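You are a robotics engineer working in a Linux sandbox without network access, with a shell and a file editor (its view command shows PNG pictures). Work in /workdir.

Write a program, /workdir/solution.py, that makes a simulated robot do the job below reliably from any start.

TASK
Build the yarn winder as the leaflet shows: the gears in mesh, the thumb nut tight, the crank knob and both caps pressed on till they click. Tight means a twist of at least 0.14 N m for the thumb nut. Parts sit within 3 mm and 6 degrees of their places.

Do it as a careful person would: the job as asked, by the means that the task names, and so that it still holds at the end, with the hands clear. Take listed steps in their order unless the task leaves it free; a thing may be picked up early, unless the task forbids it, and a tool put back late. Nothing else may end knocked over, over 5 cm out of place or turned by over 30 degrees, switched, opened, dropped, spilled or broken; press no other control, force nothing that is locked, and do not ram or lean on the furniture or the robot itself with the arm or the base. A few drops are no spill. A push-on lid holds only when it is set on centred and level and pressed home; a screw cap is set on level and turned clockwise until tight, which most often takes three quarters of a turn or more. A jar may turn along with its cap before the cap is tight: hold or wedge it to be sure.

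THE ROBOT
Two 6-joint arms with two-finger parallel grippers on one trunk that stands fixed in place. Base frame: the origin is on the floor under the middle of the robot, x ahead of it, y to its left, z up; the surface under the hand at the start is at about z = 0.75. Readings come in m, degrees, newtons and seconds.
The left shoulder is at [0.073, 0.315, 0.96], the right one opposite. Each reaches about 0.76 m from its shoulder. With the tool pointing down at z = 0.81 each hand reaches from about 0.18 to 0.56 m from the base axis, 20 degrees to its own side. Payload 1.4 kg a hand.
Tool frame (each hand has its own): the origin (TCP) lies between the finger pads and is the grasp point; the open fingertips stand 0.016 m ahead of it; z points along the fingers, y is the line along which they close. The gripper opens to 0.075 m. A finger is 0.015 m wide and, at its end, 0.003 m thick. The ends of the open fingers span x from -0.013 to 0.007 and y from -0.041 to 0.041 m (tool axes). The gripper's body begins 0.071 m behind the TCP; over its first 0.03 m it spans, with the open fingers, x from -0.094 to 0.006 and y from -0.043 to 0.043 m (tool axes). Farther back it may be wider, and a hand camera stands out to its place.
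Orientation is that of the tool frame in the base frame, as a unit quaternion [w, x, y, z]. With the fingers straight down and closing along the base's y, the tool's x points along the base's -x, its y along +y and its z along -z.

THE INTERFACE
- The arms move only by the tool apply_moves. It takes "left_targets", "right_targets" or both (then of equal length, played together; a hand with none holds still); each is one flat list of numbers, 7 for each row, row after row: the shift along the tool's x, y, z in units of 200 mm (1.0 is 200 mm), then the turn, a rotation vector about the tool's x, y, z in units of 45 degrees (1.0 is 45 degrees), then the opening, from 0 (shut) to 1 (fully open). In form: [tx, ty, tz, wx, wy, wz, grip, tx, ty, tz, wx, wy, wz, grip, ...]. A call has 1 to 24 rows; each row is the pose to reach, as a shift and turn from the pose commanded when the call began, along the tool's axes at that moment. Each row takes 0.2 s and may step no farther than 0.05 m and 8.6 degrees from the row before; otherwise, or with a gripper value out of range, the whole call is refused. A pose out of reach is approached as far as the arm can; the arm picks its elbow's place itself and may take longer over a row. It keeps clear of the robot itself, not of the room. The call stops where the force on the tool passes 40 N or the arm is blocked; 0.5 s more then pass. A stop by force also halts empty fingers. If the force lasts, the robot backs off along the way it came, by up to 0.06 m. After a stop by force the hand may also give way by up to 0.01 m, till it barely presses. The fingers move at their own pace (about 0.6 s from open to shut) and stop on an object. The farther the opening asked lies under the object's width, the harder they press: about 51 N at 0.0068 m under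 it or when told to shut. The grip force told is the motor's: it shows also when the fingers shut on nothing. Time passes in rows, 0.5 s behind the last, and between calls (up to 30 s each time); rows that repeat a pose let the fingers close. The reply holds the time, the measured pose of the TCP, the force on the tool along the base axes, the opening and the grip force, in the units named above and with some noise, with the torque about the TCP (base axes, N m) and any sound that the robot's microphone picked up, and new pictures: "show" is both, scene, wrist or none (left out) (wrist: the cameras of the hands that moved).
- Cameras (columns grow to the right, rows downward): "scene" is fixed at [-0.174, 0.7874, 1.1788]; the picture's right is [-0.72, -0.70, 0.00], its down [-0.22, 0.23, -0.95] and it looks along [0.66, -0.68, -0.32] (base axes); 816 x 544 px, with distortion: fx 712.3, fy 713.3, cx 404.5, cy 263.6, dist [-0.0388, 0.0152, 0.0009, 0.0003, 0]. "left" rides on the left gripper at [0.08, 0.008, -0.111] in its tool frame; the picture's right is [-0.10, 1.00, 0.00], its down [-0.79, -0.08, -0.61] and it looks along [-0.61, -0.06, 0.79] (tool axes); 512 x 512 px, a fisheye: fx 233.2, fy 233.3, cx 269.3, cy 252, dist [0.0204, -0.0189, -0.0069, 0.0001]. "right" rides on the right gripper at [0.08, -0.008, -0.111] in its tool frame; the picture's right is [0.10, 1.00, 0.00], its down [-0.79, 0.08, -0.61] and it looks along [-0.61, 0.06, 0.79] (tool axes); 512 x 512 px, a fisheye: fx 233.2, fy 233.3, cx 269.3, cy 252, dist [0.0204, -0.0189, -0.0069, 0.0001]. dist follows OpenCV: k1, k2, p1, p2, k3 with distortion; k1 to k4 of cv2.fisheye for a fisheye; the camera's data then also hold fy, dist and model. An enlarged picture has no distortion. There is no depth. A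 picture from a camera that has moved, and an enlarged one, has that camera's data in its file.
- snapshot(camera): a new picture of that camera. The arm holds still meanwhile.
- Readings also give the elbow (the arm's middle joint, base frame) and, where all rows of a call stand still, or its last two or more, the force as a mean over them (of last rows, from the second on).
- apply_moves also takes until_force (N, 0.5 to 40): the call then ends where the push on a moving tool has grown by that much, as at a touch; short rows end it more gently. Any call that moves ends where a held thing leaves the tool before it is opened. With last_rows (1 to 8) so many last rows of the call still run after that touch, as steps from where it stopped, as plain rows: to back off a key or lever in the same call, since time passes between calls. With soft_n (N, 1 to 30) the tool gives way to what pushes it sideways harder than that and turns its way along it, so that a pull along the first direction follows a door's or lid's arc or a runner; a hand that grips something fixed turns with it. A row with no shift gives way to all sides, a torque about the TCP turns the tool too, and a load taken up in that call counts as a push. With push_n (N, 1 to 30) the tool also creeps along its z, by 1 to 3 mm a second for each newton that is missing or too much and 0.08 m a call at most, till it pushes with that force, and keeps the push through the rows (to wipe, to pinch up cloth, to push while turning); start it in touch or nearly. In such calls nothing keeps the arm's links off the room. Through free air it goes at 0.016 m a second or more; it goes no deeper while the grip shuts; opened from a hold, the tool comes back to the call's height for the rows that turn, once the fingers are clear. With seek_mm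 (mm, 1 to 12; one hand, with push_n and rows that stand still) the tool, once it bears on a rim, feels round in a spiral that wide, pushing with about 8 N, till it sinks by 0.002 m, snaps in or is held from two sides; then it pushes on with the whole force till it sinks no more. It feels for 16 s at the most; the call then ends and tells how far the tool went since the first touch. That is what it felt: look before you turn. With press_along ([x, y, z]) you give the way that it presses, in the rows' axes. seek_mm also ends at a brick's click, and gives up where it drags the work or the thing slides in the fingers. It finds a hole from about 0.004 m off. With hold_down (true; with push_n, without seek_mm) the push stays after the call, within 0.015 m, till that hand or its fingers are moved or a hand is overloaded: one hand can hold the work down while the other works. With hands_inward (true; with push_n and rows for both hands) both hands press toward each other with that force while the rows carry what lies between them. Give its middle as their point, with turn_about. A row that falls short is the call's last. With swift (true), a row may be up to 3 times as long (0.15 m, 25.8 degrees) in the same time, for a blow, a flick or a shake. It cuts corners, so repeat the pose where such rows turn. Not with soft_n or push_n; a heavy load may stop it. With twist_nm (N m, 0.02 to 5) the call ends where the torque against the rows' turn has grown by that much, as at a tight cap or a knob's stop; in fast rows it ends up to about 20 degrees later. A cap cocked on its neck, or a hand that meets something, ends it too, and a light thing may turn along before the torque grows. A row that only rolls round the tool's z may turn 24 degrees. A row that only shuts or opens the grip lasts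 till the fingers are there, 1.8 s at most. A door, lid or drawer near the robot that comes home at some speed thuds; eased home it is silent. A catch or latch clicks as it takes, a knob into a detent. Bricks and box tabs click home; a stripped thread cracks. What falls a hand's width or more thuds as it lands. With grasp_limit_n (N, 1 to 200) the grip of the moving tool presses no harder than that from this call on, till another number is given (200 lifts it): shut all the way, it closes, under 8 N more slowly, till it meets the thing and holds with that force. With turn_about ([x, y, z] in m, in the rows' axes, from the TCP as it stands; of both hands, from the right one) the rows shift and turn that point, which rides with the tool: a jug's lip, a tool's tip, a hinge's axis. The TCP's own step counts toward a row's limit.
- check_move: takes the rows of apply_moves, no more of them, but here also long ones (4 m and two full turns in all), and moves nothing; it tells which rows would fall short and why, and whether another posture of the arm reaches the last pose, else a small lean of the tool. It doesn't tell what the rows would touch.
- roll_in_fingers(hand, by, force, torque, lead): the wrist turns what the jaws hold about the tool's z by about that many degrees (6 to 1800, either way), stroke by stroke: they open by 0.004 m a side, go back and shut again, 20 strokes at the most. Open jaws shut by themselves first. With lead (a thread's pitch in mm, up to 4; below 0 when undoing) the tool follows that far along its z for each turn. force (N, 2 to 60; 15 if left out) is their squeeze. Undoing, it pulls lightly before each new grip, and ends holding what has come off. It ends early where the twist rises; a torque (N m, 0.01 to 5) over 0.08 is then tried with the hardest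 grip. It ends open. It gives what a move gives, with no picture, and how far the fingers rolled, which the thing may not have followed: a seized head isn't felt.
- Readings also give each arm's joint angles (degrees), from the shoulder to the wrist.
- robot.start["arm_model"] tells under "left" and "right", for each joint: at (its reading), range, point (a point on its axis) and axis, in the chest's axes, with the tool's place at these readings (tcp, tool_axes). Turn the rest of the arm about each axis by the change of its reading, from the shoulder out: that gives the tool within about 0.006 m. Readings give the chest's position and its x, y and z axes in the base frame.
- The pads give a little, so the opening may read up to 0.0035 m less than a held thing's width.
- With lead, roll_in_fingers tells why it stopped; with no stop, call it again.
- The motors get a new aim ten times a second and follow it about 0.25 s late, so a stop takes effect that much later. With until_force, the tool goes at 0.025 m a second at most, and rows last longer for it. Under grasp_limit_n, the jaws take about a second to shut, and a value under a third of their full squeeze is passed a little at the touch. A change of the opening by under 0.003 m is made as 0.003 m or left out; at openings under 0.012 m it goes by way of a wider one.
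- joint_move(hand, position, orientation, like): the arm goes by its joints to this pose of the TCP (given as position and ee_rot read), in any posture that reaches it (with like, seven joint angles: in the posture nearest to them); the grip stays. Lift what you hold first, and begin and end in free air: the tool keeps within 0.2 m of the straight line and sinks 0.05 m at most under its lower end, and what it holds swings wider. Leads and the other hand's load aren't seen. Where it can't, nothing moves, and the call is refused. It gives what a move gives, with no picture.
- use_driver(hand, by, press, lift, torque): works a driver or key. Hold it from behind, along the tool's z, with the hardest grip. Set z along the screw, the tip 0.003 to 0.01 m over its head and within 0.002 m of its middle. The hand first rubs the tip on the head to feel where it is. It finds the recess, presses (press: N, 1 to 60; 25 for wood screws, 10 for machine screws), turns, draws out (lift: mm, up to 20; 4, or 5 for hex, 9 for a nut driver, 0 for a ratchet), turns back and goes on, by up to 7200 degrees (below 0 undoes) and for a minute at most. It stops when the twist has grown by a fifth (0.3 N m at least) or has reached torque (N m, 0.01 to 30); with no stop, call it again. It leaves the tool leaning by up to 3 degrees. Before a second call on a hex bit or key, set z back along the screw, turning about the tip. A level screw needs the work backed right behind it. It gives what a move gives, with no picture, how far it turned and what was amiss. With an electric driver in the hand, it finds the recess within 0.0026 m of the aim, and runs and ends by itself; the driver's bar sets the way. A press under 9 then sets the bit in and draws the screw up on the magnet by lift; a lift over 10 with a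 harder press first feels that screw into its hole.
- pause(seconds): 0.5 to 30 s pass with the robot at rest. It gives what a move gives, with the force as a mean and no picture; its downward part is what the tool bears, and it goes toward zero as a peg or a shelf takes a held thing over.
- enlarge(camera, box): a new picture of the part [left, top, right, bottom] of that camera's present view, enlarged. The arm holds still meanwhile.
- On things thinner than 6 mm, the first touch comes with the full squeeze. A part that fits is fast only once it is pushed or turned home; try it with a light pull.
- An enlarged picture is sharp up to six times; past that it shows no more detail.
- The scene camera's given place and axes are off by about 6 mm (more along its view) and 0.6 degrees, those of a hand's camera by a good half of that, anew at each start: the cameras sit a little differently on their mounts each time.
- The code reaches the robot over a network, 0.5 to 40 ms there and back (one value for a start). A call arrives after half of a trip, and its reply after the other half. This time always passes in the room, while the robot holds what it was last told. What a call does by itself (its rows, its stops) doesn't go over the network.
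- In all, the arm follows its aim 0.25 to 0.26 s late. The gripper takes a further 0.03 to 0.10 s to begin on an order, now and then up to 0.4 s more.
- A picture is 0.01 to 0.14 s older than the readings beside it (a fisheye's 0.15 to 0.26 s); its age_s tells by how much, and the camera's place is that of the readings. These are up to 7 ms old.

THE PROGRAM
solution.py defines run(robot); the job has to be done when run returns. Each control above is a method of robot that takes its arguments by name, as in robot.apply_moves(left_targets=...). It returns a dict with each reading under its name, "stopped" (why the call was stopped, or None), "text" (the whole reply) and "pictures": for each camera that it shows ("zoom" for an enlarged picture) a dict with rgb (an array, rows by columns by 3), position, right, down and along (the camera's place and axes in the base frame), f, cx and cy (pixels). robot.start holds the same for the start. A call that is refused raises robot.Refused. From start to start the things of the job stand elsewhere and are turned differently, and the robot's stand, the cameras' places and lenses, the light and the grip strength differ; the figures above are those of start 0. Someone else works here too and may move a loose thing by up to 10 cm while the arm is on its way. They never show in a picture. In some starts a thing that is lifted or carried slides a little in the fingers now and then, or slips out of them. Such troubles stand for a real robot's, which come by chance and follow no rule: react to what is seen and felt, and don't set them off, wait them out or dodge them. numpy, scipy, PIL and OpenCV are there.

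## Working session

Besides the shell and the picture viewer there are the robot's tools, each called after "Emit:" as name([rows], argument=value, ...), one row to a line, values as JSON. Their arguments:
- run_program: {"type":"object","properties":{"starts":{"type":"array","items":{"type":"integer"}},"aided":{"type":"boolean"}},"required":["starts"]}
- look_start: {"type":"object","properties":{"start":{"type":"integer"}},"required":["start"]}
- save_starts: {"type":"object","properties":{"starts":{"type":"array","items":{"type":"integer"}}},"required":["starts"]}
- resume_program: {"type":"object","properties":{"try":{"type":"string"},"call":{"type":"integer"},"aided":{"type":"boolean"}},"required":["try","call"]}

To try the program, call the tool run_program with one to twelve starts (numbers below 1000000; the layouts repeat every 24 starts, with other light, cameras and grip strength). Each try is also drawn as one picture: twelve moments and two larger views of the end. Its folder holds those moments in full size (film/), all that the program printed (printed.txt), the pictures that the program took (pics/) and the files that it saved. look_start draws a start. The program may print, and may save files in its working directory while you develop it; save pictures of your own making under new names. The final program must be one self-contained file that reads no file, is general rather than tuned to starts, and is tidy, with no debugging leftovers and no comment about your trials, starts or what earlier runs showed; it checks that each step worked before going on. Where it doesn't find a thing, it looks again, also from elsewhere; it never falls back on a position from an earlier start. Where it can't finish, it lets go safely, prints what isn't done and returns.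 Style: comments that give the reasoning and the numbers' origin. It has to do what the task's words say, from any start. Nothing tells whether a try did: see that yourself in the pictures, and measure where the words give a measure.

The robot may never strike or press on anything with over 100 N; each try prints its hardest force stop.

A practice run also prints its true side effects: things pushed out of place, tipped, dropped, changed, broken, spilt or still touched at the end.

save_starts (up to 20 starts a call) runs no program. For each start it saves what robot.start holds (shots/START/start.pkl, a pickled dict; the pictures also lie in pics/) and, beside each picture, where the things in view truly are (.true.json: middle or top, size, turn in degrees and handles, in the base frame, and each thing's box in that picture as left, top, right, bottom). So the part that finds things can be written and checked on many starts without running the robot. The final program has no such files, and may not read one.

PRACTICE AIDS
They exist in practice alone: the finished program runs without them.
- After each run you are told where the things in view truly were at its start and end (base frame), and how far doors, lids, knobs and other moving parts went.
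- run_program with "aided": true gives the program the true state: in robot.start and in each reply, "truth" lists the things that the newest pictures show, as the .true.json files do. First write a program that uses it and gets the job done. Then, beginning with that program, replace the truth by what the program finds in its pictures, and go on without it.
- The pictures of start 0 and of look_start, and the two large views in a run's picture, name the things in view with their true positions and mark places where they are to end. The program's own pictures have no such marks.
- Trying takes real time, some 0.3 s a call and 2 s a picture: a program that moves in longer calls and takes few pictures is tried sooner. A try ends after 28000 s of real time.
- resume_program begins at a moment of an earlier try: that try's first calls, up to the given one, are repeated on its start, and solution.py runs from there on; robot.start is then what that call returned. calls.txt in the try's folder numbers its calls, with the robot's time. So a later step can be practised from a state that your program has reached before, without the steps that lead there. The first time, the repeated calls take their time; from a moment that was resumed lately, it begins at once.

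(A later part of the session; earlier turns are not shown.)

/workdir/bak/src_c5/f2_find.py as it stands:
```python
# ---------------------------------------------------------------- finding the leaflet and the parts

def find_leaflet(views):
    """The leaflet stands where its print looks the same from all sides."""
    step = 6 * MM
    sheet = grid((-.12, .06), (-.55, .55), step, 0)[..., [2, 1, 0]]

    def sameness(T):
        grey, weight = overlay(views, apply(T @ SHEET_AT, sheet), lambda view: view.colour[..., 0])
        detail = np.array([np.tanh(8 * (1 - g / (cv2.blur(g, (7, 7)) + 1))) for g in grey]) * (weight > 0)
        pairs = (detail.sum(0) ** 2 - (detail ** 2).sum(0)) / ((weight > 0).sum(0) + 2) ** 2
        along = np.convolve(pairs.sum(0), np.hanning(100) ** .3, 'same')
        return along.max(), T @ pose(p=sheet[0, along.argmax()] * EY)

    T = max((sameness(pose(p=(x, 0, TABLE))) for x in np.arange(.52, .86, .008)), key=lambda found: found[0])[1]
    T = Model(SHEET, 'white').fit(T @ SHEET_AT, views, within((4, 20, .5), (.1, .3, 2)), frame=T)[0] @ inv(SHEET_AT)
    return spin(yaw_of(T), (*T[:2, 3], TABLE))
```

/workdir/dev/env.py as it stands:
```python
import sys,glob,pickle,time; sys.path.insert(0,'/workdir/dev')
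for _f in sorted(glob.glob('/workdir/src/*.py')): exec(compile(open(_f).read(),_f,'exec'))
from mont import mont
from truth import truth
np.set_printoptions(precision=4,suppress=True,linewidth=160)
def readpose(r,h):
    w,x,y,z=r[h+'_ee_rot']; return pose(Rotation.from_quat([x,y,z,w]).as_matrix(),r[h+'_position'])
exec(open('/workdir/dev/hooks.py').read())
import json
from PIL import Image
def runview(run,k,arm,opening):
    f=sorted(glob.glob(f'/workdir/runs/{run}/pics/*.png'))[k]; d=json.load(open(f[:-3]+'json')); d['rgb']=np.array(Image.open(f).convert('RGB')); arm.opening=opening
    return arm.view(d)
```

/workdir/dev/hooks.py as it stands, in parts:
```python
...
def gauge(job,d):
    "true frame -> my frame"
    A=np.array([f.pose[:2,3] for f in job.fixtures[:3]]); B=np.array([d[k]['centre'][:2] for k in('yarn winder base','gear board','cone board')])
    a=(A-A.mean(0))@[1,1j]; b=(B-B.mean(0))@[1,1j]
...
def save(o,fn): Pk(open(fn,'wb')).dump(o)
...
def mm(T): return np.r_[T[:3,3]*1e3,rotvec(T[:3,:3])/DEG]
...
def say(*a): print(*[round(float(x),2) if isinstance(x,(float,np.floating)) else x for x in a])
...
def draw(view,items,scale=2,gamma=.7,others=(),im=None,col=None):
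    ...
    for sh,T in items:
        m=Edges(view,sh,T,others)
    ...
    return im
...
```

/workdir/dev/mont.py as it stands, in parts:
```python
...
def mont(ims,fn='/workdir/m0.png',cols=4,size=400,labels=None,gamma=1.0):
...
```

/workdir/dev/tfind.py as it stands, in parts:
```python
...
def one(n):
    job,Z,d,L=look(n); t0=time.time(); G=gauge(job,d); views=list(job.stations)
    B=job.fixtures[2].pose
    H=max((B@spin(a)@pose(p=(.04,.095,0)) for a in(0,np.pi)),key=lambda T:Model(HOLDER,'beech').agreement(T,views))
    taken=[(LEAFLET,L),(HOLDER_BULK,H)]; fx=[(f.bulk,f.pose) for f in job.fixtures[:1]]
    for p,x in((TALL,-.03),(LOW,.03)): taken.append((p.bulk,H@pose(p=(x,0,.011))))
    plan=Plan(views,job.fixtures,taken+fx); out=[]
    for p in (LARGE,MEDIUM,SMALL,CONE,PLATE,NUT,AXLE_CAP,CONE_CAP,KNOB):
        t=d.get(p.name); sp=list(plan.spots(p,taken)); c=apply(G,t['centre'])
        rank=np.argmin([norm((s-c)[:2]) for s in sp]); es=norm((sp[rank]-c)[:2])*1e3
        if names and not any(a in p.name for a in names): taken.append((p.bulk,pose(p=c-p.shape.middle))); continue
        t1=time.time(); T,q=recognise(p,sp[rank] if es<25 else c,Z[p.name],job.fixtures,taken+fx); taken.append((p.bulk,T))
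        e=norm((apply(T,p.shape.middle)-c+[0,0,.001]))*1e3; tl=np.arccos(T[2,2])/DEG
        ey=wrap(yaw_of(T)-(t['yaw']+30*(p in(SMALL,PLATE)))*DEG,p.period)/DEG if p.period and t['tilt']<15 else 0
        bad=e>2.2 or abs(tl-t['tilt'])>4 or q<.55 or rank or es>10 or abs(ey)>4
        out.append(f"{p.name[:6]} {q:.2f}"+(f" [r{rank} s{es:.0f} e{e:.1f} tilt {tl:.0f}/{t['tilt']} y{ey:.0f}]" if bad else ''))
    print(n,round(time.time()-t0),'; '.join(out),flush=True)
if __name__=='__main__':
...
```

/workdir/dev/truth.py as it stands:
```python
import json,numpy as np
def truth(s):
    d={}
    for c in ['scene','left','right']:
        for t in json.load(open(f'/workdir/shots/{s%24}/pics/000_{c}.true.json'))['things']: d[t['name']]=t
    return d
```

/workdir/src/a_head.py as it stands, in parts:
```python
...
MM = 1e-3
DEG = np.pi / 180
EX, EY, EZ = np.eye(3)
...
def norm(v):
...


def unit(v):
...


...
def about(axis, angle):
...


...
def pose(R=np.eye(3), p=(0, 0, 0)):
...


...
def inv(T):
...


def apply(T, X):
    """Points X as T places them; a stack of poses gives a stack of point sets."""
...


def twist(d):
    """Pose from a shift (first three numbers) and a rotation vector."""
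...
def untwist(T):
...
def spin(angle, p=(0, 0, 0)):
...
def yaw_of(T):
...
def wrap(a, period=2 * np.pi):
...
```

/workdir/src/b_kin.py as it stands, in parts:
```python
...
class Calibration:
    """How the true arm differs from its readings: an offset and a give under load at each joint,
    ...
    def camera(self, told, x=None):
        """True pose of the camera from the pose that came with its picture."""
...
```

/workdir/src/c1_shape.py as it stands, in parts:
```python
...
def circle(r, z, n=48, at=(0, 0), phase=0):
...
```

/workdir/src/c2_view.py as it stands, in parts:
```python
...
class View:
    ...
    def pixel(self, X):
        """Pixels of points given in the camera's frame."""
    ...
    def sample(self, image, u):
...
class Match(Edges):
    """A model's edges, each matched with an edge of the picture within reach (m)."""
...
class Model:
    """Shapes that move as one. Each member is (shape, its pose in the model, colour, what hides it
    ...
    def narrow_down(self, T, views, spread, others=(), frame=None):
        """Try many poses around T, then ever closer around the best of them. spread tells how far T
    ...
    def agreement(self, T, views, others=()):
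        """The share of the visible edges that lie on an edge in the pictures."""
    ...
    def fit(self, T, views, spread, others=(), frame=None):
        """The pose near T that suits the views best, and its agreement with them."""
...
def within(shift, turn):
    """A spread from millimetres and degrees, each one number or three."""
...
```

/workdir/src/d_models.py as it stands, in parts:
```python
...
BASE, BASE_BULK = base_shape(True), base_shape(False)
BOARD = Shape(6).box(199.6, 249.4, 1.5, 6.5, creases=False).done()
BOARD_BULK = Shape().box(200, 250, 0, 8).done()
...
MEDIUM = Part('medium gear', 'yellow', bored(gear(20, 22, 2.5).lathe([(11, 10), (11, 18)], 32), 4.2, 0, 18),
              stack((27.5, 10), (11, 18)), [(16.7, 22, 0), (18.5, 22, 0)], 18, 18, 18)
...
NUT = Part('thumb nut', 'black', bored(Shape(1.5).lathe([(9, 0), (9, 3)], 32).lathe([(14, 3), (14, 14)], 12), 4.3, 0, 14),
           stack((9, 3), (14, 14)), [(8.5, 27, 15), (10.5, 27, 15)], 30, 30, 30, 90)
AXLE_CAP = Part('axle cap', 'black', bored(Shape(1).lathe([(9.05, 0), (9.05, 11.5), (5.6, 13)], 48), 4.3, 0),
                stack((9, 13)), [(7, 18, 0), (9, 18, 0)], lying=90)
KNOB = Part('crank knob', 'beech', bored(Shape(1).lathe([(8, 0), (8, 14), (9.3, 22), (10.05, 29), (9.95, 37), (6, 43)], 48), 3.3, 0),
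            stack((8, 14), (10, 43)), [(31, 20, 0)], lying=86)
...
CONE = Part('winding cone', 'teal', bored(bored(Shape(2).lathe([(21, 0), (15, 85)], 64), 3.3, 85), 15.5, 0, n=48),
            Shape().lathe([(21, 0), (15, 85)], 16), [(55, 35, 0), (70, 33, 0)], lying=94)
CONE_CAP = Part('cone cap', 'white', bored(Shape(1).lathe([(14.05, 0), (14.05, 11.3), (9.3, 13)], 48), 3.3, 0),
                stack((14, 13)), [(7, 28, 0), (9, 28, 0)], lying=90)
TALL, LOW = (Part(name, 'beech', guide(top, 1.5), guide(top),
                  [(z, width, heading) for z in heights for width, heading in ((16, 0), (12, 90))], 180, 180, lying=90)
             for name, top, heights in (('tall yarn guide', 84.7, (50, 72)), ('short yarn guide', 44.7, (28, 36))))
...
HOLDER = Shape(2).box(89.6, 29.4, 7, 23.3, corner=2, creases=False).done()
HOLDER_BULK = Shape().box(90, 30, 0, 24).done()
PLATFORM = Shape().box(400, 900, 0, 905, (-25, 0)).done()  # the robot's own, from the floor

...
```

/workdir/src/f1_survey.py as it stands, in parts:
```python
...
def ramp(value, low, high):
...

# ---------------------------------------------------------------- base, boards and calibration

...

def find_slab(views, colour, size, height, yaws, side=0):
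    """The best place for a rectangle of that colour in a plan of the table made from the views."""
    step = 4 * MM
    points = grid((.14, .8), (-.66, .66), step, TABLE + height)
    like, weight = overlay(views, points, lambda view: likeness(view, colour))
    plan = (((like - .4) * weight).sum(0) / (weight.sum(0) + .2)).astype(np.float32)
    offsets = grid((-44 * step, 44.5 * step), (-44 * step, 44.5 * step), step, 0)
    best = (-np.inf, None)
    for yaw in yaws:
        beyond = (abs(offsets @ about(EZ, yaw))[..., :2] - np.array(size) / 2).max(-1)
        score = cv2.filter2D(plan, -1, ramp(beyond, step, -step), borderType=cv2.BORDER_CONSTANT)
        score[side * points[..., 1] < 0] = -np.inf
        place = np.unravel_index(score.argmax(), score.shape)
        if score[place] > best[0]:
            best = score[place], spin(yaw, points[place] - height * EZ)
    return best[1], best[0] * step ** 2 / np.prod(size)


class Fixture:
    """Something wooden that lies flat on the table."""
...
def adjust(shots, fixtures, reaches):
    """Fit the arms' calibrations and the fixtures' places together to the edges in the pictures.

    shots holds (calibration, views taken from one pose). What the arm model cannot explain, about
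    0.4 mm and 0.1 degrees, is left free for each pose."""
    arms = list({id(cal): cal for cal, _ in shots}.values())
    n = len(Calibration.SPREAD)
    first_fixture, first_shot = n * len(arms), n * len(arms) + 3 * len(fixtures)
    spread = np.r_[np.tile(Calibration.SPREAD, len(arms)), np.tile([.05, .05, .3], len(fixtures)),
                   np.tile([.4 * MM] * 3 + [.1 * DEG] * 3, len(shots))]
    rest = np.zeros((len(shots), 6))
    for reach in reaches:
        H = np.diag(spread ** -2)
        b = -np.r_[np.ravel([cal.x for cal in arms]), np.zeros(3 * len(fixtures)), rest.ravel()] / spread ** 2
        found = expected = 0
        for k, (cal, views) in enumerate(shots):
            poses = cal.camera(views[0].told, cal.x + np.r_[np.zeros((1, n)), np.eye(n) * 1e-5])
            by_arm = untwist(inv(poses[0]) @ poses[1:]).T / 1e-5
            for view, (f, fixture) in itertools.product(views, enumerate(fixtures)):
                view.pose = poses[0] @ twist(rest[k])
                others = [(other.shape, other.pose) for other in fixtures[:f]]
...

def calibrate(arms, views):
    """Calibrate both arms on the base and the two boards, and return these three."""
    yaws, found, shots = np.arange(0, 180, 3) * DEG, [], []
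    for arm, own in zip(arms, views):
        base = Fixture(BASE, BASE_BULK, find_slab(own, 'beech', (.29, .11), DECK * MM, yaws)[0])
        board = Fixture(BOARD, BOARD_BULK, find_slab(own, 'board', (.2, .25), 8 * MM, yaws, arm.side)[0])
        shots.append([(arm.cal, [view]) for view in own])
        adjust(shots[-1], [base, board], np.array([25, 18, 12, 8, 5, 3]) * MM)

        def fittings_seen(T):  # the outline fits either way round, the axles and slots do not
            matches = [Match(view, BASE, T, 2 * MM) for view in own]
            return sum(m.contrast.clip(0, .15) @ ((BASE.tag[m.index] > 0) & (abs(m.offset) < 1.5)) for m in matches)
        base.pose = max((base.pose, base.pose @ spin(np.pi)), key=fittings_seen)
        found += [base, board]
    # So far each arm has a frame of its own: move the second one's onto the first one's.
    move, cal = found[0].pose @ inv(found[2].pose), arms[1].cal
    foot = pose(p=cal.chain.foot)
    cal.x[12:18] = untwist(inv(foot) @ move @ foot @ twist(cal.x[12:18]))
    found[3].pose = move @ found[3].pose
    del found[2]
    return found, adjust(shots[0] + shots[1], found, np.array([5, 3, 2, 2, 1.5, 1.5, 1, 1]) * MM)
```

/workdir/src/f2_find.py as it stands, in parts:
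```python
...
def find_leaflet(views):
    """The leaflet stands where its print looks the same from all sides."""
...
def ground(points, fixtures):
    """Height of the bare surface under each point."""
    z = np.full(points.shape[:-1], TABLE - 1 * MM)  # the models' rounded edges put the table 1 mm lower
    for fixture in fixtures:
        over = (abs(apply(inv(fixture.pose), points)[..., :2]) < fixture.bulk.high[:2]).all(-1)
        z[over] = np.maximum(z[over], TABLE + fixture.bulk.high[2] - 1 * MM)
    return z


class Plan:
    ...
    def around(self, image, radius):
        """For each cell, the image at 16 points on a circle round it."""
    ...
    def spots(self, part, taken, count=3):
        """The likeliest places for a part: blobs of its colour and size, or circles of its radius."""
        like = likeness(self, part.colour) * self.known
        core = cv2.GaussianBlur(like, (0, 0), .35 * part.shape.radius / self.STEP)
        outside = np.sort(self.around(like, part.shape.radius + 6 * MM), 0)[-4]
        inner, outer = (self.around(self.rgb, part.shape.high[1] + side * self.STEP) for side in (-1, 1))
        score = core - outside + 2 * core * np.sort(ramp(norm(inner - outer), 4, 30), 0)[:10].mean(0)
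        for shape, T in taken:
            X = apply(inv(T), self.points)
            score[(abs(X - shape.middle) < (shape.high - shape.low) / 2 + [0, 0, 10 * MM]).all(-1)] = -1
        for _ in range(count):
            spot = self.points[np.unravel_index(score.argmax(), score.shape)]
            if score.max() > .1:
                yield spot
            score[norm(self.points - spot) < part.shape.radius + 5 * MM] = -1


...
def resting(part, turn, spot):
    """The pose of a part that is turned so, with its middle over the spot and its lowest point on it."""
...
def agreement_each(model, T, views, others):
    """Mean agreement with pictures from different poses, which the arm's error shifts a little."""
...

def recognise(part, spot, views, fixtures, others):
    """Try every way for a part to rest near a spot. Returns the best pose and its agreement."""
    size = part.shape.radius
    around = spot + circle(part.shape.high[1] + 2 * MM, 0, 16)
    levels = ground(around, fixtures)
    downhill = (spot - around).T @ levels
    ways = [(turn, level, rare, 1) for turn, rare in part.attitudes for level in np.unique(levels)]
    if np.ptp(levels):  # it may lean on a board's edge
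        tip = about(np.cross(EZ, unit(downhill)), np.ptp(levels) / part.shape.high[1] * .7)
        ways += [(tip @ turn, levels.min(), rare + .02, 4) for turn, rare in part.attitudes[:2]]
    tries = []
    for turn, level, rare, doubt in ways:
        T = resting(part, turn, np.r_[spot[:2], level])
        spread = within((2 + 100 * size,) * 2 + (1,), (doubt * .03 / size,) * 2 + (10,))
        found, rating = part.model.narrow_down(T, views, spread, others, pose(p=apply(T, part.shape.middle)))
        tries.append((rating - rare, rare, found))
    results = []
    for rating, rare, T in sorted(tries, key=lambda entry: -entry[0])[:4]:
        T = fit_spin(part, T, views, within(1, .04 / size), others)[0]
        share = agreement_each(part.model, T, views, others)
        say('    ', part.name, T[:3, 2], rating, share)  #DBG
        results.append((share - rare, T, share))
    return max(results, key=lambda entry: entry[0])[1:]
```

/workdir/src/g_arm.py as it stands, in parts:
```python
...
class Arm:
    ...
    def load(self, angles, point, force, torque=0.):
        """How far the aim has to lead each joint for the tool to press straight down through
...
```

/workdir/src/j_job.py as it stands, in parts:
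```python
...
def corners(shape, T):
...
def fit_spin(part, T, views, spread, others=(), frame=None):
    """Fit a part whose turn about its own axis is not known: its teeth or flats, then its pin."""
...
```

```bash
cd /workdir && export OMP_NUM_THREADS=1 && cat > dev/t.py <<'E'
exec(open('/workdir/dev/env.py').read())
def look(n): return load(glob.glob(f'/workdir/runs/02[45]_start{n}/look.pkl')[0])
job,Z,d,L=look(22); G=gauge(job,d)
for f,k in zip(job.fixtures,('yarn winder base','gear board','cone board')): print(k,mm(inv(G)@f.pose)[[0,1,5]],d[k]['centre'],d[k]['yaw'],[round(Model(f.shape,'wood').agreement(f.pose,[v]),1) for v in job.stations])
for a in job.arms: print(a.cal.x/Calibration.SPREAD)
ims=[draw(v,[(f.shape,f.pose) for f in job.fixtures],2)[::-1,::-1][424:,200:800] for v in list(job.stations)[0:6:2]]
job,Z,d,L=look(23); ims+=[v.rgb[::-1,::-1][156:356,156:356] for v in Z['axle cap']]
mont(ims,cols=3,size=450,gamma=.8)
E
python3 dev/t.py; python3 dev/tfind.py 23 10 axle
```

```text
yarn winder base [554.85  -2.26 -93.29] [0.554, -0.005, 0.827] -93.0 [np.float64(0.6), np.float64(0.7), np.float64(0.7), np.float64(0.7), np.float64(0.6), np.float64(0.6), np.float64(0.6), np.float64(0.6), np.float64(0.9), np.float64(0.9), np.float64(0.9), np.float64(1.0), np.float64(0.9), np.float64(0.9), np.float64(0.9), np.float64(0.9)]
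gear board [504.75 290.51  90.07] [0.505, 0.295, 0.754] -90.0 [np.float64(0.8), np.float64(0.8), np.float64(0.8), np.float64(0.8), np.float64(0.7), np.float64(0.7), np.float64(0.7), np.float64(0.8), np.float64(0.2), np.float64(0.8), np.float64(0.6), np.float64(0.4), np.float64(0.5), np.float64(0.4), np.float64(0.6), np.float64(0.4)]
cone board [ 486.4  -295.25   79.72] [0.487, -0.297, 0.762] -100.0 [np.float64(0.0), np.float64(0.5), np.float64(0.5), np.float64(0.4), np.float64(0.6), np.float64(0.6), np.float64(0.7), np.float64(0.8), np.float64(0.8), np.float64(0.8), np.float64(0.8), np.float64(0.8), np.float64(0.7), np.float64(0.6), np.float64(0.6), np.float64(0.7)]
[-0.15 -0.11 -0.35 -0.58 -0.41 -0.69  0.    0.13  0.21  0.58  0.48  0.   -0.28 -0.18 -0.42  1.14 -1.85 -0.04 -0.76  0.64 -1.63  0.05  0.22  0.33]
[-0.26  0.12 -0.29  0.83 -0.17 -0.1   0.    0.13  0.39  0.41  0.72  0.    0.33  0.23 -0.16 -0.13 -1.17 -0.06 -0.19  0.01 -1.91  1.05  0.26  0.27]
     axle cap [-0.12  0.99  0.  ] 1.07 0.7
     axle cap [-0.12  0.99  0.02] 1.02 0.71
     axle cap [ 0.11 -0.99  0.02] 0.95 0.64
     axle cap [ 0.12 -0.99  0.  ] 0.93 0.68
10 4 axle c 0.71
     axle cap [-0.01 -0.01  1.  ] 1.32 0.87
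     axle cap [ 0.01  0.01 -1.  ] 1.17 0.82
     axle cap [-0.43 -0.9   0.1 ] 0.96 0.44
     axle cap [-0.28 -0.96  0.01] 0.78 0.39
23 5 axle c 0.87 [r0 s2 e2.2 tilt 1/180 y0]
```

View /workdir/m0.png

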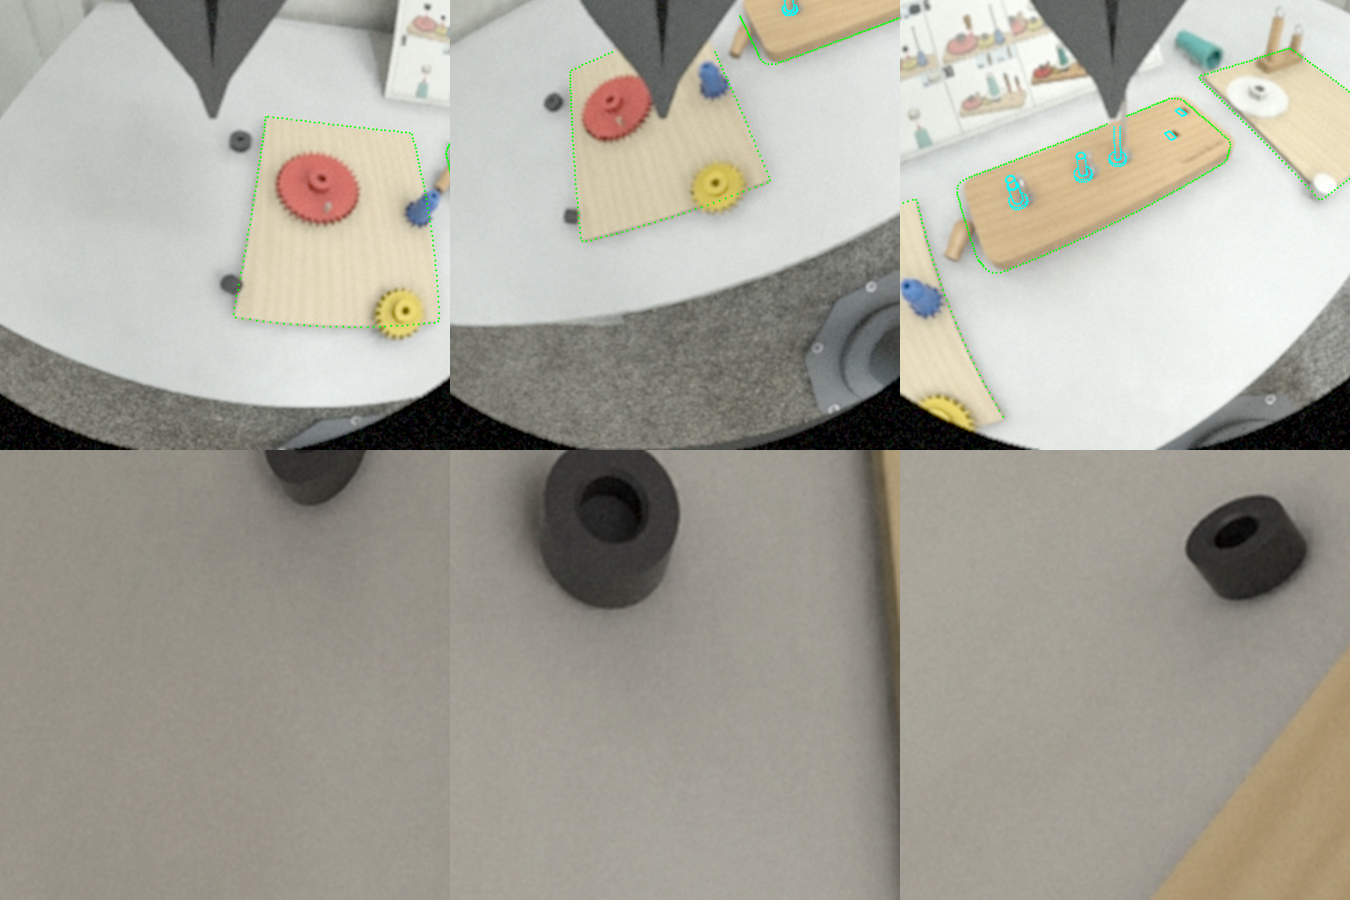

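```bash
cd /workdir && export OMP_NUM_THREADS=1 && python3 - <<'E'
s=open('src/f1_survey.py').read()
a=s.index("def calibrate(")
s=s[:a]+'''def calibrate_arm(arm, views):
    """Calibrate one arm on the base and on the board at its side, and return these two."""
    def fittings_seen(T):  # the outline fits either way round, the axles and slots do not
        matches = [Match(view, BASE, T, 2 * MM) for view in views]
        return sum(m.contrast.clip(0, .15) @ ((BASE.tag[m.index] > 0) & (abs(m.offset) < 1.5)) for m in matches)

    base = Fixture(BASE, BASE_BULK, find_slab(views, 'beech', BASE_BULK)[0])
    board = Fixture(BOARD, BOARD_BULK, find_slab(views, 'board', BOARD_BULK, arm.side)[0])
    shots = [(arm.cal, [view]) for view in views]
    arm.cal.x = 0 * arm.cal.x
    adjust(shots, [base, board], (25, 18, 12, 8, 5))
    first, tries = (arm.cal.x, base.pose, board.pose), []
    for shift in (0, -9 * MM, 9 * MM):  # a wooden part at the base's end can pass for that end
        arm.cal.x, base.pose, board.pose = first
        base.pose = base.pose @ pose(p=shift * EX)
        adjust(shots, [base, board], (6, 4, 3))
        base.pose = max((base.pose, base.pose @ spin(np.pi)), key=fittings_seen)
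        tries.append((adjust(shots, [base, board], (2.5, 2, 1.5, 1)), arm.cal.x, base.pose, board.pose))
    say(' calibration', [round(float(t[0]), 2) for t in tries])  #DBG
    _, arm.cal.x, base.pose, board.pose = max(tries, key=lambda entry: entry[0])
    return base, board


def calibrate(arms, views):
    """Calibrate both arms. Returns the base and the boards, and the share of their edges that fit."""
    (base, left), (same, right) = map(calibrate_arm, arms, views)
    # So far each arm has a frame of its own: move the second one's onto the first one's.
    move, cal = base.pose @ inv(same.pose), arms[1].cal
    foot = pose(p=cal.chain.foot)
    cal.x[12:18] = untwist(inv(foot) @ move @ foot @ twist(cal.x[12:18]))
    right.pose = move @ right.pose
    shots = [(arm.cal, [view]) for arm, own in zip(arms, views) for view in own]
    return [base, left, right], adjust(shots, [base, left, right], (5, 3, 2, 2, 1.5, 1.5, 1, 1))
'''
s=s.replace('''def find_slab(views, colour, size, height, yaws, side=0):
    """The best place for a rectangle of that colour in a plan of the table made from the views."""
    step = 4 * MM
''','''def find_slab(views, colour, bulk, side=0):
    """The best place for a rectangle of that colour in a plan of the table made from the views."""
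    step, size, height = 4 * MM, 2 * bulk.high[:2], bulk.corners[0][:, 2].max()
''').replace("    for yaw in yaws:\n","    for yaw in np.arange(0, 180, 3) * DEG:\n").replace("np.array(size) / 2","size / 2")
s=s.replace("    for reach in reaches:\n","    for reach in np.multiply(reaches, MM):\n").replace('''    0.4 mm and 0.1 degrees, is left free for each pose."""''','''    0.4 mm and 0.1 degrees, is left free for each pose. Each round searches one of the reaches (mm)."""''')
open('src/f1_survey.py','w').write(s)
s=open('src/f2_find.py').read()
s=s.replace("fixture.bulk.high[2] - 1 * MM","fixture.bulk.corners[0][:, 2].max() - 1 * MM")
s=s.replace('''        inner, outer = (self.around(self.rgb, part.shape.high[1] + side * self.STEP) for side in (-1, 1))
        score = core - outside + 2 * core * np.sort(ramp(norm(inner - outer), 4, 30), 0)[:10].mean(0)
''','''        score = core - outside
        if part.colour == 'white':  # on the pale table only the rim shows
            inner, outer = (self.around(self.rgb, part.shape.high[1] + side * self.STEP) for side in (-1, 1))
            score += 2 * core * np.sort(ramp(norm(inner - outer), 4, 30), 0)[:10].mean(0)
''')
a=s.index('def recognise(')
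s=s[:a]+'''def mouth_seen(part, T, views):
    """A cap looks much the same either way up, but for the dark mouth of its bore. Above zero if
    the pictures show that mouth at the pose's lower end, or none at its upper end."""
    evidence = 0
    for view in views if part in (AXLE_CAP, CONE_CAP) else ():
        local = inv(view.pose) @ T
        facing = unit(inv(local)[:3, 3] - part.shape.middle)[2]
        rings = (apply(local, circle(r * MM, part.height * (facing > 0), 16)) for r in (2, 6.5))
        inner, outer = (np.median(view.sample(view.colour[..., 0], view.pixel(ring))) for ring in rings)
        say('       mouth', facing, 1 - inner / outer)  #DBG
        evidence -= np.clip(4 * facing, -1, 1) * (abs(facing) > .15) * np.clip(.88 - inner / outer, -.12, .12)
    return evidence


def recognise(part, spot, views, fixtures, others):
    """Try every way for a part to rest near a spot. Returns the best pose and its agreement."""
    size, ways = part.shape.radius, []
    for turn, rare in part.attitudes:
        outline = (part.shape.hull - part.shape.middle) @ turn.T
        levels = ground(spot + 1.15 * outline, fixtures)
        ways += [(turn, level, rare, 1) for level in np.unique(levels)]
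        if np.ptp(levels):  # it may lean on a board's edge
            downhill = unit((levels.mean() - levels) @ outline * [1, 1, 0])
            slope = min(np.ptp(levels) / (1.25 * (outline @ downhill).max()), .65)
            ways.append((about(np.cross(EZ, downhill), slope) @ turn, levels.min(), rare + .02, 4))
    tries = []
    for turn, level, rare, doubt in ways:
        T = resting(part, turn, np.r_[spot[:2], level])
        spread = within((2 + 100 * size,) * 2 + (1,), (doubt * .03 / size,) * 2 + (10,))
        found, rating = part.model.narrow_down(T, views, spread, others, pose(p=apply(T, part.shape.middle)))
        tries.append((rating - rare + mouth_seen(part, found, views) / 2, rare, found))
    results = []
    for rating, rare, T in sorted(tries, key=lambda entry: -entry[0])[:4]:
        T = fit_spin(part, T, views, within(1, .04 / size), others)[0]
        share = agreement_each(part.model, T, views, others)
        say('    ', part.name, T[:3, 2], rating, share, mouth_seen(part, T, views))  #DBG
        results.append((share - rare + mouth_seen(part, T, views), T, share))
    return max(results, key=lambda entry: entry[0])[1:]
'''
open('src/f2_find.py','w').write(s)
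E
cat > dev/t.py <<'E'
exec(open('/workdir/dev/env.py').read())
from multiprocessing import Pool
cv2.setNumThreads(1)
def one(n):
    f=glob.glob(f'/workdir/runs/02[45]_start{n}/look.pkl')[0]; job,Z,d,L=load(f); V=list(job.stations); t0=time.time()
    for a in job.arms: a.cal.x=a.cal.x*0
    for v,(a,_) in job.stations.items(): v.pose=a.cal.camera(v.told)
    job.fixtures,q=calibrate(job.arms,[V[:8],V[8:]]); job.base=job.fixtures[0]; G=gauge(job,d)
    print(n,round(q,2),round(time.time()-t0),[round(float(norm(apply(G,d[k]['centre'])[:2]-f.pose[:2,3]))*1e3,1) for f,k in zip(job.fixtures,('yarn winder base','gear board','cone board'))],round(wrap(yaw_of(inv(G)@job.base.pose)-d['yarn winder base']['yaw']*DEG)/DEG,1),flush=True)
    if n==22:
        for k,vs in Z.items():
            for v in vs: v.pose=job.arms[int(d[k]['centre'][1]<0)].cal.camera(v.told)
        save((job,Z,d,find_leaflet(V)),f)
with Pool(2) as P: P.map(one,[22,0,1,2,4,5,6,9,10,11,15,17,23],1)
E
python3 dev/t.py | paste -sd' ' | sed 's/ calibration//g' | fold -w 200; python3 dev/tfind.py 23 axle | tail -22 | paste -sd' ' | tr -s ' '
```

```text
 [0.9, 0.64, 0.64]  [0.93, 0.71, 0.68] 0 0.89 7 [0.4, 1.1, 0.8] -0.4  [0.95, 0.91, 0.7]  [0.95, 0.71, 0.71] 22 0.94 8 [0.8, 1.3, 1.2] -0.2  [0.92, 0.61, 0.64]  [0.95, 0.67, 0.72] 1 0.92 7 [0.6, 0.9, 1
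.0] 0.4  [0.94, 0.66, 0.66]  [0.91, 0.71, 0.68] 2 0.89 7 [0.3, 0.8, 1.1] -0.1  [0.98, 0.77, 0.75]  [0.94, 0.68, 0.67] 4 0.94 7 [0.4, 0.9, 0.8] 0.3  [0.91, 0.59, 0.66]  [0.92, 0.68, 0.7] 5 0.86 7 [0.5,
 1.2, 1.7] 0.3  [0.87, 0.5, 0.58]  [0.91, 0.72, 0.72] 6 0.88 8 [0.8, 1.0, 1.1] -0.4  [0.93, 0.65, 0.7]  [0.93, 0.65, 0.68] 9 0.89 7 [0.6, 1.0, 0.9] -0.2  [0.94, 0.67, 0.66]  [0.91, 0.68, 0.69] 10 0.9 
8 [0.3, 0.4, 0.7] -0.3  [0.93, 0.63, 0.67]  [0.93, 0.73, 0.71] 11 0.89 7 [0.6, 0.6, 1.0] 0.5  [0.94, 0.59, 0.65]  [0.93, 0.7, 0.76] 15 0.9 8 [0.6, 0.9, 1.0] 0.4  [0.92, 0.7, 0.71]  [0.95, 0.64, 0.66] 
17 0.92 7 [1.0, 1.1, 1.0] 0.5  [0.94, 0.7, 0.68]  [0.93, 0.68, 0.66] 23 0.91 7 [0.5, 0.9, 0.4] 0.3
 mouth 0.93 0.67 mouth 0.93 0.69 mouth 0.67 0.76 axle cap [-0.01 -0.01 1. ] 1.14 0.87 -0.36 mouth 0.93 0.67 mouth 0.93 0.69 mouth 0.67 0.76 mouth 0.34 -0.04 mouth 0.42 0.01 mouth 0.36 0.04 axle cap [-1. 0. 0.05] 0.94 0.39 0.3 mouth 0.34 -0.04 mouth 0.42 0.01 mouth 0.36 0.04 mouth 0.43 0.15 mouth 0.19 0.31 mouth 0.81 0.05 axle cap [-0.43 -0.9 0.1 ] 0.92 0.44 -0.06 mouth 0.43 0.15 mouth 0.19 0.31 mouth 0.81 0.05 23 4 axle c 0.82
```

```bash
cd /workdir && export OMP_NUM_THREADS=1 && python3 - <<'E'
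s=open('src/f2_find.py').read()
s=s.replace('''    """A cap looks much the same either way up, but for the dark mouth of its bore. Above zero if
    the pictures show that mouth at the pose's lower end, or none at its upper end."""''','''    """A cap looks much the same either way up, but for the mouth of its bore, which is less than
    half as bright as the face. Below zero if the pictures speak against the pose."""''')
s=s.replace("        say('       mouth', facing, 1 - inner / outer)  #DBG\n","").replace("np.clip(.88 - inner / outer, -.12, .12)\n    return evidence","np.clip(.78 - inner / outer, -.15, .15)\n    return min(evidence, 0)")
s+='''

def find_holder(views, board):
    """The guides' holder is fixed to a corner of the cone board, which looks the same turned round."""
    return max((board.pose @ spin(turn) @ HOLDER_AT for turn in (0, np.pi)),
               key=lambda T: Model(HOLDER, 'beech').agreement(T, views))
'''
open('src/f2_find.py','w').write(s)
s=open('src/d_models.py').read()
s=s.replace("PLATFORM =","HOLDER_AT = pose(p=(.04, .095, 0))  # in the cone board's frame\nHOLDER_SLOTS = {TALL: pose(p=(-.03, 0, .011)), LOW: pose(p=(.03, 0, .011))}\nPLATFORM =")
open('src/d_models.py','w').write(s)
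s=open('dev/tfind.py').read()
s=s.replace("    print(n,round(time","""    for p in (TALL,LOW):
        T=H@HOLDER_SLOTS[p]; oth=[o for o in taken if o[0] is not p.bulk]; S=p.model.fit(T,Z[p.name],within((1.5,1.5,1),1.5),oth)[0]
        out.append(f"{p.name[:4]} {agreement_each(p.model,S,Z[p.name],oth):.2f} {mm(inv(T)@S).round(1)}")
    print(n,round(time""").replace("e>2.2 or abs(tl-t['tilt'])>4 or q<.55 or rank or es>10 or abs(ey)>4","e>3 or abs(tl-t['tilt'])>5 or q<.5 or rank or es>10 or abs(ey)>8").replace('''out.append(f"{p.name[:6]} {q:.2f}"+(f" [r''','''if bad: out.append(f"{p.name[:6]} {q:.2f}"+(f" [r''')
open('dev/tfind.py','w').write(s)
E
python3 dev/tfind.py | tr -s ' '
```

```text
0 23 windin 0.81 [r0 s12 e1.0 tilt 94/94 y0]; crank 0.57 [r0 s3 e4.3 tilt 88/86 y0]; tall 0.57 [ 0.1 -0.4 -0.5 0.3 0. 0.6]; shor 0.42 [-0.4 0.9 -0.5 0.5 -0.3 -0.8]
1 24 windin 0.78 [r0 s11 e0.6 tilt 0/0 y0]; tall 0.57 [-0.3 0.3 -0.6 0.1 0.2 -0.2]; shor 0.71 [ 0.1 0.1 -0.4 -0.2 0. -0.1]
4 21 yarn p 0.68 [r0 s3 e3.6 tilt 10/10 y1]; crank 0.40 [r0 s5 e3.8 tilt 87/102 y0]; tall 0.62 [ 0.6 0.5 -0.8 0. -0.3 -0.4]; shor 0.75 [-0. 0.8 -1.1 0.1 0. -0.3]
2 23 medium 0.39 [r0 s3 e2.1 tilt 1/0 y0]; windin 0.77 [r0 s12 e1.5 tilt 1/0 y0]; thumb 0.45 [r0 s2 e2.1 tilt 1/0 y6]; tall 0.70 [-0.1 0.1 -0.1 0.7 0.2 -0.2]; shor 0.69 [-0.3 0.7 -0.9 0.5 -0. -0.1]
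5 24 small 0.54 [r0 s2 e1.2 tilt 0/0 y-29]; tall 0.74 [ 0.2 0.4 0.3 0.3 -0.1 -0. ]; shor 0.57 [ 0.5 1. -1.3 -0.1 0.1 -0.1]
6 24 tall 0.78 [ 0.3 0. -0. 0.1 -0.1 -0.1]; shor 0.75 [ 0.5 0.2 -0.3 0.5 -0.3 -0.1]
9 23 windin 0.47 [r0 s10 e1.6 tilt 94/94 y0]; tall 0.65 [-0.3 0.1 -0.6 0.2 0.1 -0.1]; shor 0.54 [ 0.2 0.4 -0.6 0.2 -0.3 -0.1]
10 24 tall 0.77 [-0.2 -0.1 -0.9 -0. -0.1 -0.1]; shor 0.79 [ 0.5 0.3 -1.2 -0. -0. -0.3]
11 22 thumb 0.51 [r1 s4 e1.6 tilt 3/0 y3]; axle c 0.70 [r1 s1 e1.7 tilt 1/0 y0]; tall 0.72 [ 0.2 0.4 0.1 0.3 -0.3 -0.2]; shor 0.70 [-0.6 0.3 0.3 0.1 -0.2 -0.1]
15 23 tall 0.78 [ 0.4 -0.2 -0.2 -0. -0. 0.1]; shor 0.72 [ 0.8 -0.2 -0.7 -0.1 -0.3 -0.1]
17 21 cone c 0.47 [r0 s5 e2.0 tilt 20/21 y0]; tall 0.82 [ 0.1 0.3 -0.8 0.2 -0.3 -0.1]; shor 0.77 [ 0.7 0.2 -0.9 0. -0.1 -0.3]
22 24 axle c 0.44 [r0 s2 e2.1 tilt 35/35 y0]; tall 0.73 [-0.9 2. -0.9 0.1 0.2 0.2]; shor 0.61 [-0.6 -0.6 -0.6 0.1 -0. -0.4]
23 23 tall 0.77 [ 0.3 -0.6 0.1 0.5 -0.2 0. ]; shor 0.78 [ 0.1 -0.1 -0.8 -0.1 -0.2 -0.4]
```

```bash
cd /workdir && export OMP_NUM_THREADS=1 && cat > dev/t.py <<'E'
exec(open('/workdir/dev/env.py').read())
def look(n): return load(glob.glob(f'/workdir/runs/02[45]_start{n}/look.pkl')[0])
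ims=[]; say=lambda *a:None
for n,p in ((2,MEDIUM),(9,CONE),(4,KNOB),(2,NUT)):
    job,Z,d,L=look(n); c=apply(gauge(job,d),d[p.name]['centre']); T,q=recognise(p,c,Z[p.name],job.fixtures,[])
    for v in Z[p.name]:
        S,a=p.model.fit(T,[v],within(1.2,.3)); print(p.name,round(q,2),round(a,2),mm(inv(v.pose)@S@inv(T)@v.pose@pose(p=apply(inv(v.pose),c)))[:3]-apply(inv(v.pose),c)*1e3)
        u=v.pixel(apply(inv(v.pose),c)).astype(int)*2; im=draw(v,[(p.shape,T)],2); r=int(p.shape.radius*v.f[0]/norm(v.pose[:3,3]-c)*2.2); ims.append(im[max(0,u[1]-r):u[1]+r,max(0,u[0]-r):u[0]+r][::-1,::-1])
mont(ims,cols=6,size=260)
E
python3 dev/t.py
```

```text
medium gear 0.41 0.86 [-1.12  0.3   0.73]
medium gear 0.41 0.85 [-0.05  0.09 -0.16]
medium gear 0.41 0.0 [-0.  0. -0.]
winding cone 0.47 0.7 [-0.02  0.12 -0.3 ]
winding cone 0.47 0.87 [ 0.52 -1.7  -0.59]
winding cone 0.47 0.44 [-0.02  0.44 -0.03]
crank knob 0.41 0.64 [0.44 0.08 0.07]
crank knob 0.41 0.24 [-0.37  0.53  0.29]
crank knob 0.41 0.68 [-0.11 -0.52 -0.25]
thumb nut 0.45 0.84 [-0.46  0.33  0.58]
thumb nut 0.45 0.73 [-0.   -0.03 -0.05]
thumb nut 0.45 0.0 [-0. -0.  0.]Traceback (most recent call last):
  File "/workdir/dev/t.py", line 9, in <module>
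    mont(ims,cols=6,size=260)
    ~~~~^^^^^^^^^^^^^^^^^^^^^
  File "/workdir/dev/mont.py", line 9, in mont
    im=Image.fromarray(a); s=size/max(im.size); im=im.resize((int(im.size[0]*s),int(im.size[1]*s)),Image.LANCZOS)
                                                   ~~~~~~~~~^^^^^^^^^^^^^^^^^^^^^^^^^^^^^^^^^^^^^^^^^^^^^^^^^^^^^
    im = self.im.resize(size, resample, box)
ValueError: height and width must be > 0
```

View /workdir/m0.png

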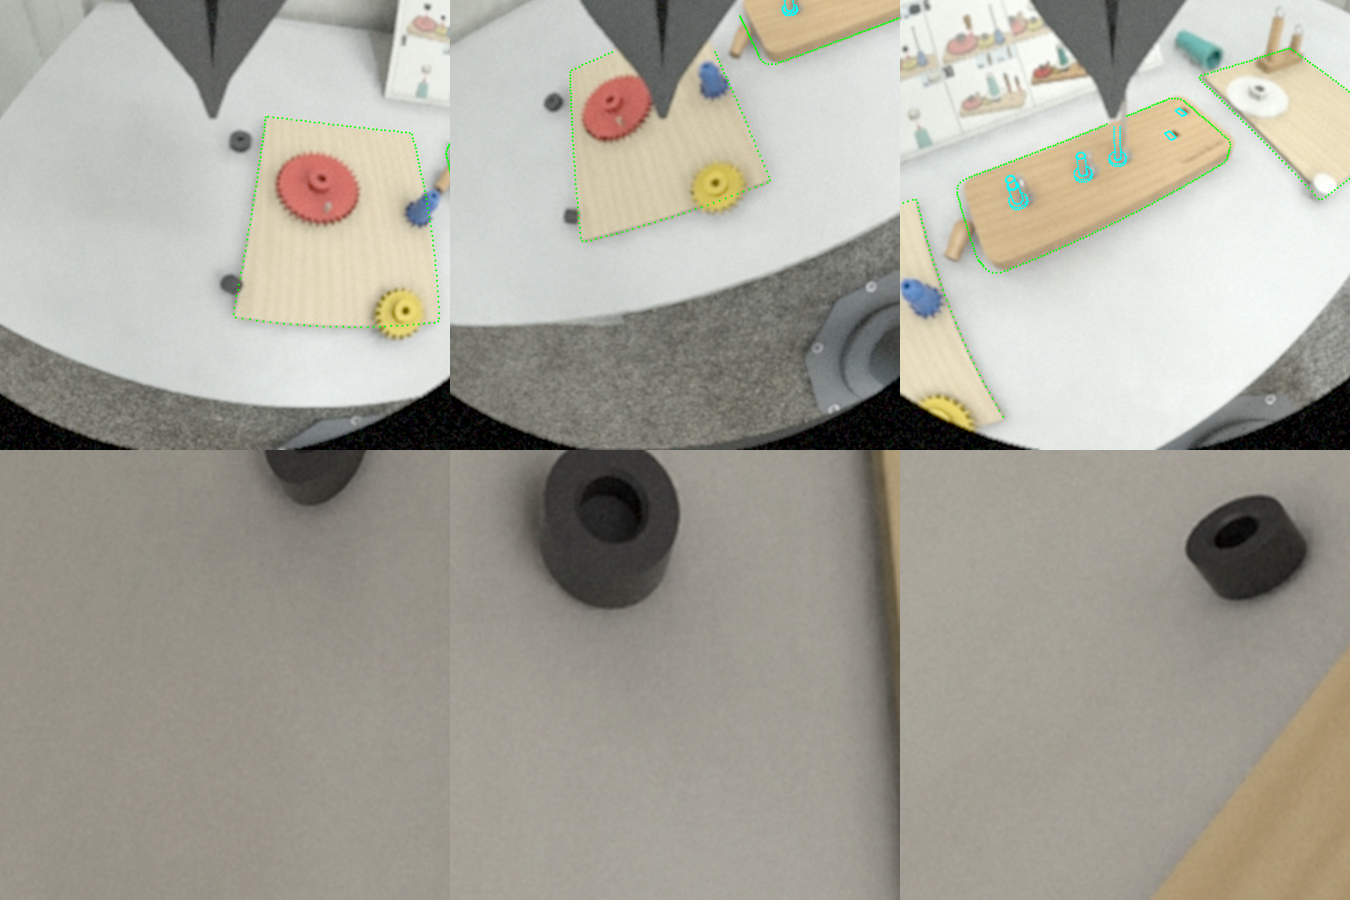

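```bash
cd /workdir && export OMP_NUM_THREADS=1 && cat > dev/t.py <<'E'
exec(open('/workdir/dev/env.py').read())
def look(n): return load(glob.glob(f'/workdir/runs/02[45]_start{n}/look.pkl')[0])
R=[]
for n in (2,11,9,23):
    job,Z,d,L=look(n); G=gauge(job,d); W=list(job.stations)[0]
    for k,vs in Z.items():
        for v in vs:
            X=apply(inv(v.pose),apply(G,d[k]['centre'])); R.append(np.r_[np.arccos(unit(X)[2])/DEG,W.pixel(X),v.pixel(X),v.f[0],norm(X),v.size])
R=np.array(R); R=R[R[:,0].argsort()]; np.set_printoptions(precision=2); print(R[::14]); print(R[-12:])
E
python3 dev/t.py
```

```text
[[  12.56  288.71  204.36  260.05  293.14 1277.8     0.38  512.    512.  ]
 [  25.79  164.59  266.81  292.61  247.74 1069.9     0.54  512.    512.  ]
 [  32.94  283.92  117.63  253.27  320.68  725.2     0.32  512.    512.  ]
 [  37.05  127.31  197.29  311.9   277.18  788.2     0.38  512.    512.  ]
 [  40.76  318.59   92.38  221.3   340.99  615.1     0.27  512.    512.  ]
 [  43.92  252.66   72.66  275.77  344.55  600.9     0.32  512.    512.  ]
 [  47.71  329.96   66.54  211.97  364.67  462.1     0.31  512.    512.  ]
 [  50.01  140.42   93.05  413.92  361.73  297.4     0.35  512.    512.  ]
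 [  54.    149.52   67.25  400.1   283.29  287.      0.33  512.    512.  ]
 [  60.35  383.6    37.01  150.23  162.9   274.6     0.3   512.    512.  ]]
[[     57.86      75.95     118.79     250.59     374.04     301.6        0.32     512.       512.  ]
 [     58.92     186.64      28.05     414.4      154.57     264.         0.32     512.       512.  ]
 [     59.02     489.69     161.91     348.52     411.1      271.2        0.54     512.       512.  ]
 [     59.06     378.37      39.58     118.98     187.99     284.7        0.3      512.       512.  ]
 [     59.37     336.89      21.63      89.67     132.29     253.3        0.33     512.       512.  ]
 [     59.86     233.14      12.64     443.07     102.91     234.8        0.31     512.       512.  ]
 [     60.35     383.6       37.01     150.23     162.9      274.6        0.3      512.       512.  ]
 [     65.68     273.8      -10.22     260.12     -84.98     440.         0.32     512.       512.  ]
 [     76.46     389.75      -0.96     408.36    -471.2      294.2        0.33     512.       512.  ]
 [     78.54     325.33     -22.69     230.73    -657.55     244.5        0.29     512.       512.  ]
 [     87.1      391.34      -0.2     2439.88   -4629.27     296.2        0.34     512.       512.  ]
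 [     90.64     327.2      -22.3   161426.18 -756008.29     246.3        0.31     512.       512.  ]]
```

```bash
cd /workdir && grep -n "def stroke\|def screw" -r dev bak 2>/dev/null | head; ls runs/022_start3 | head -20; grep -n "run(robot)" -A45 runs/022_start3/solution.py 2>/dev/null | tail -50
```

```text
calls.txt
film
film.png
job310.pkl
job366.pkl
nut.pkl
nut16.pkl
ov
pics
printed.txt
solution.py
1258:def run(robot):
1259-    job=resume(robot,'020_start3/job114.pkl'); robot=job.robot; arm=job.arms[0]; S=seat_of(THREADED,46); c=arm.cal.chain; H=arm.hold; w=.027
1260-    try:
1261-        Q=job.base.pose@S; Q=Q@spin(yaw_of(inv(Q)@arm.tool@H)); a=0; z=7; total=0; tool=lambda a,z:Q@spin(a*DEG,z*MM*EZ)@inv(H); tight=False
1262-        for stroke in range(40):
1263-            if stroke==16: checkpoint(job); save((Q,a,z,total,H),'nut16.pkl')
1264-            out=[]; trim=np.zeros(3); p0=(arm.tool@H)[:3,3]
1265-            while a-15>=-75:
1266-                a-=15; total+=15; arm.press(shifted(tool(a,z),trim),Q[:3,3],3); e=((arm.tool@H)[:3,3]-p0)*[1,1,0]; trim-=.6*e; W=mm(tool(a,z)@inv(tool(a,z))@inv(tool(a,z)@H)@arm.tool@H); out.append(W[5]); ee=ee+[e[:2]*1e3] if len(out)>1 else [e[:2]*1e3]
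1267-                if said(arm): say(said(arm))
1268-                if W[5]>1.5: tight=True; break
1269-            if stroke%6==0 or tight: say(total,W[:3].round(1),np.round(out,1),np.round(ee,1).ravel())
1270-            if tight: break
1271-            arm.press(shifted(tool(a,z),trim),Q[:3,3],0); arm.set_grip(w+JAW_ROOM); arm.part=None
1272-            arm.follow([arm.motors(tool(x,z+4)) for x in np.linspace(a,30,20)]); a=30; arm.descend(tool(a,z),5*MM)
1273-            if stroke%6==0:
1274-                job.mounted[NUT]=shifted(S,z*MM*EZ); v=job.sight_base(arm,S[:3,3]+.01*EZ); T,q=job.sight_mounted(arm,NUT,v[:1],1.5); z=(T-S)[2,3]*1e3; say('z',z); Q=pose(Q[:3,:3],(job.base.pose@S)[:3,3])
1275-            arm.set_grip(0)
1276-        checkpoint(job); save((Q,a,z),'nut.pkl')
1277-        for k in range(5):
1278-            a-=2; arm.press(tool(a,z),Q[:3,3],3); say(a,mm(inv(tool(a,z)@H)@arm.tool@H),(c.solve(arm.aim)-arm.angles)/DEG,arm.reply['left_ft_torque'],said(arm))
1279-        job.sight_base(arm,S[:3,3]+.01*EZ)
1280-    finally: finish()
```

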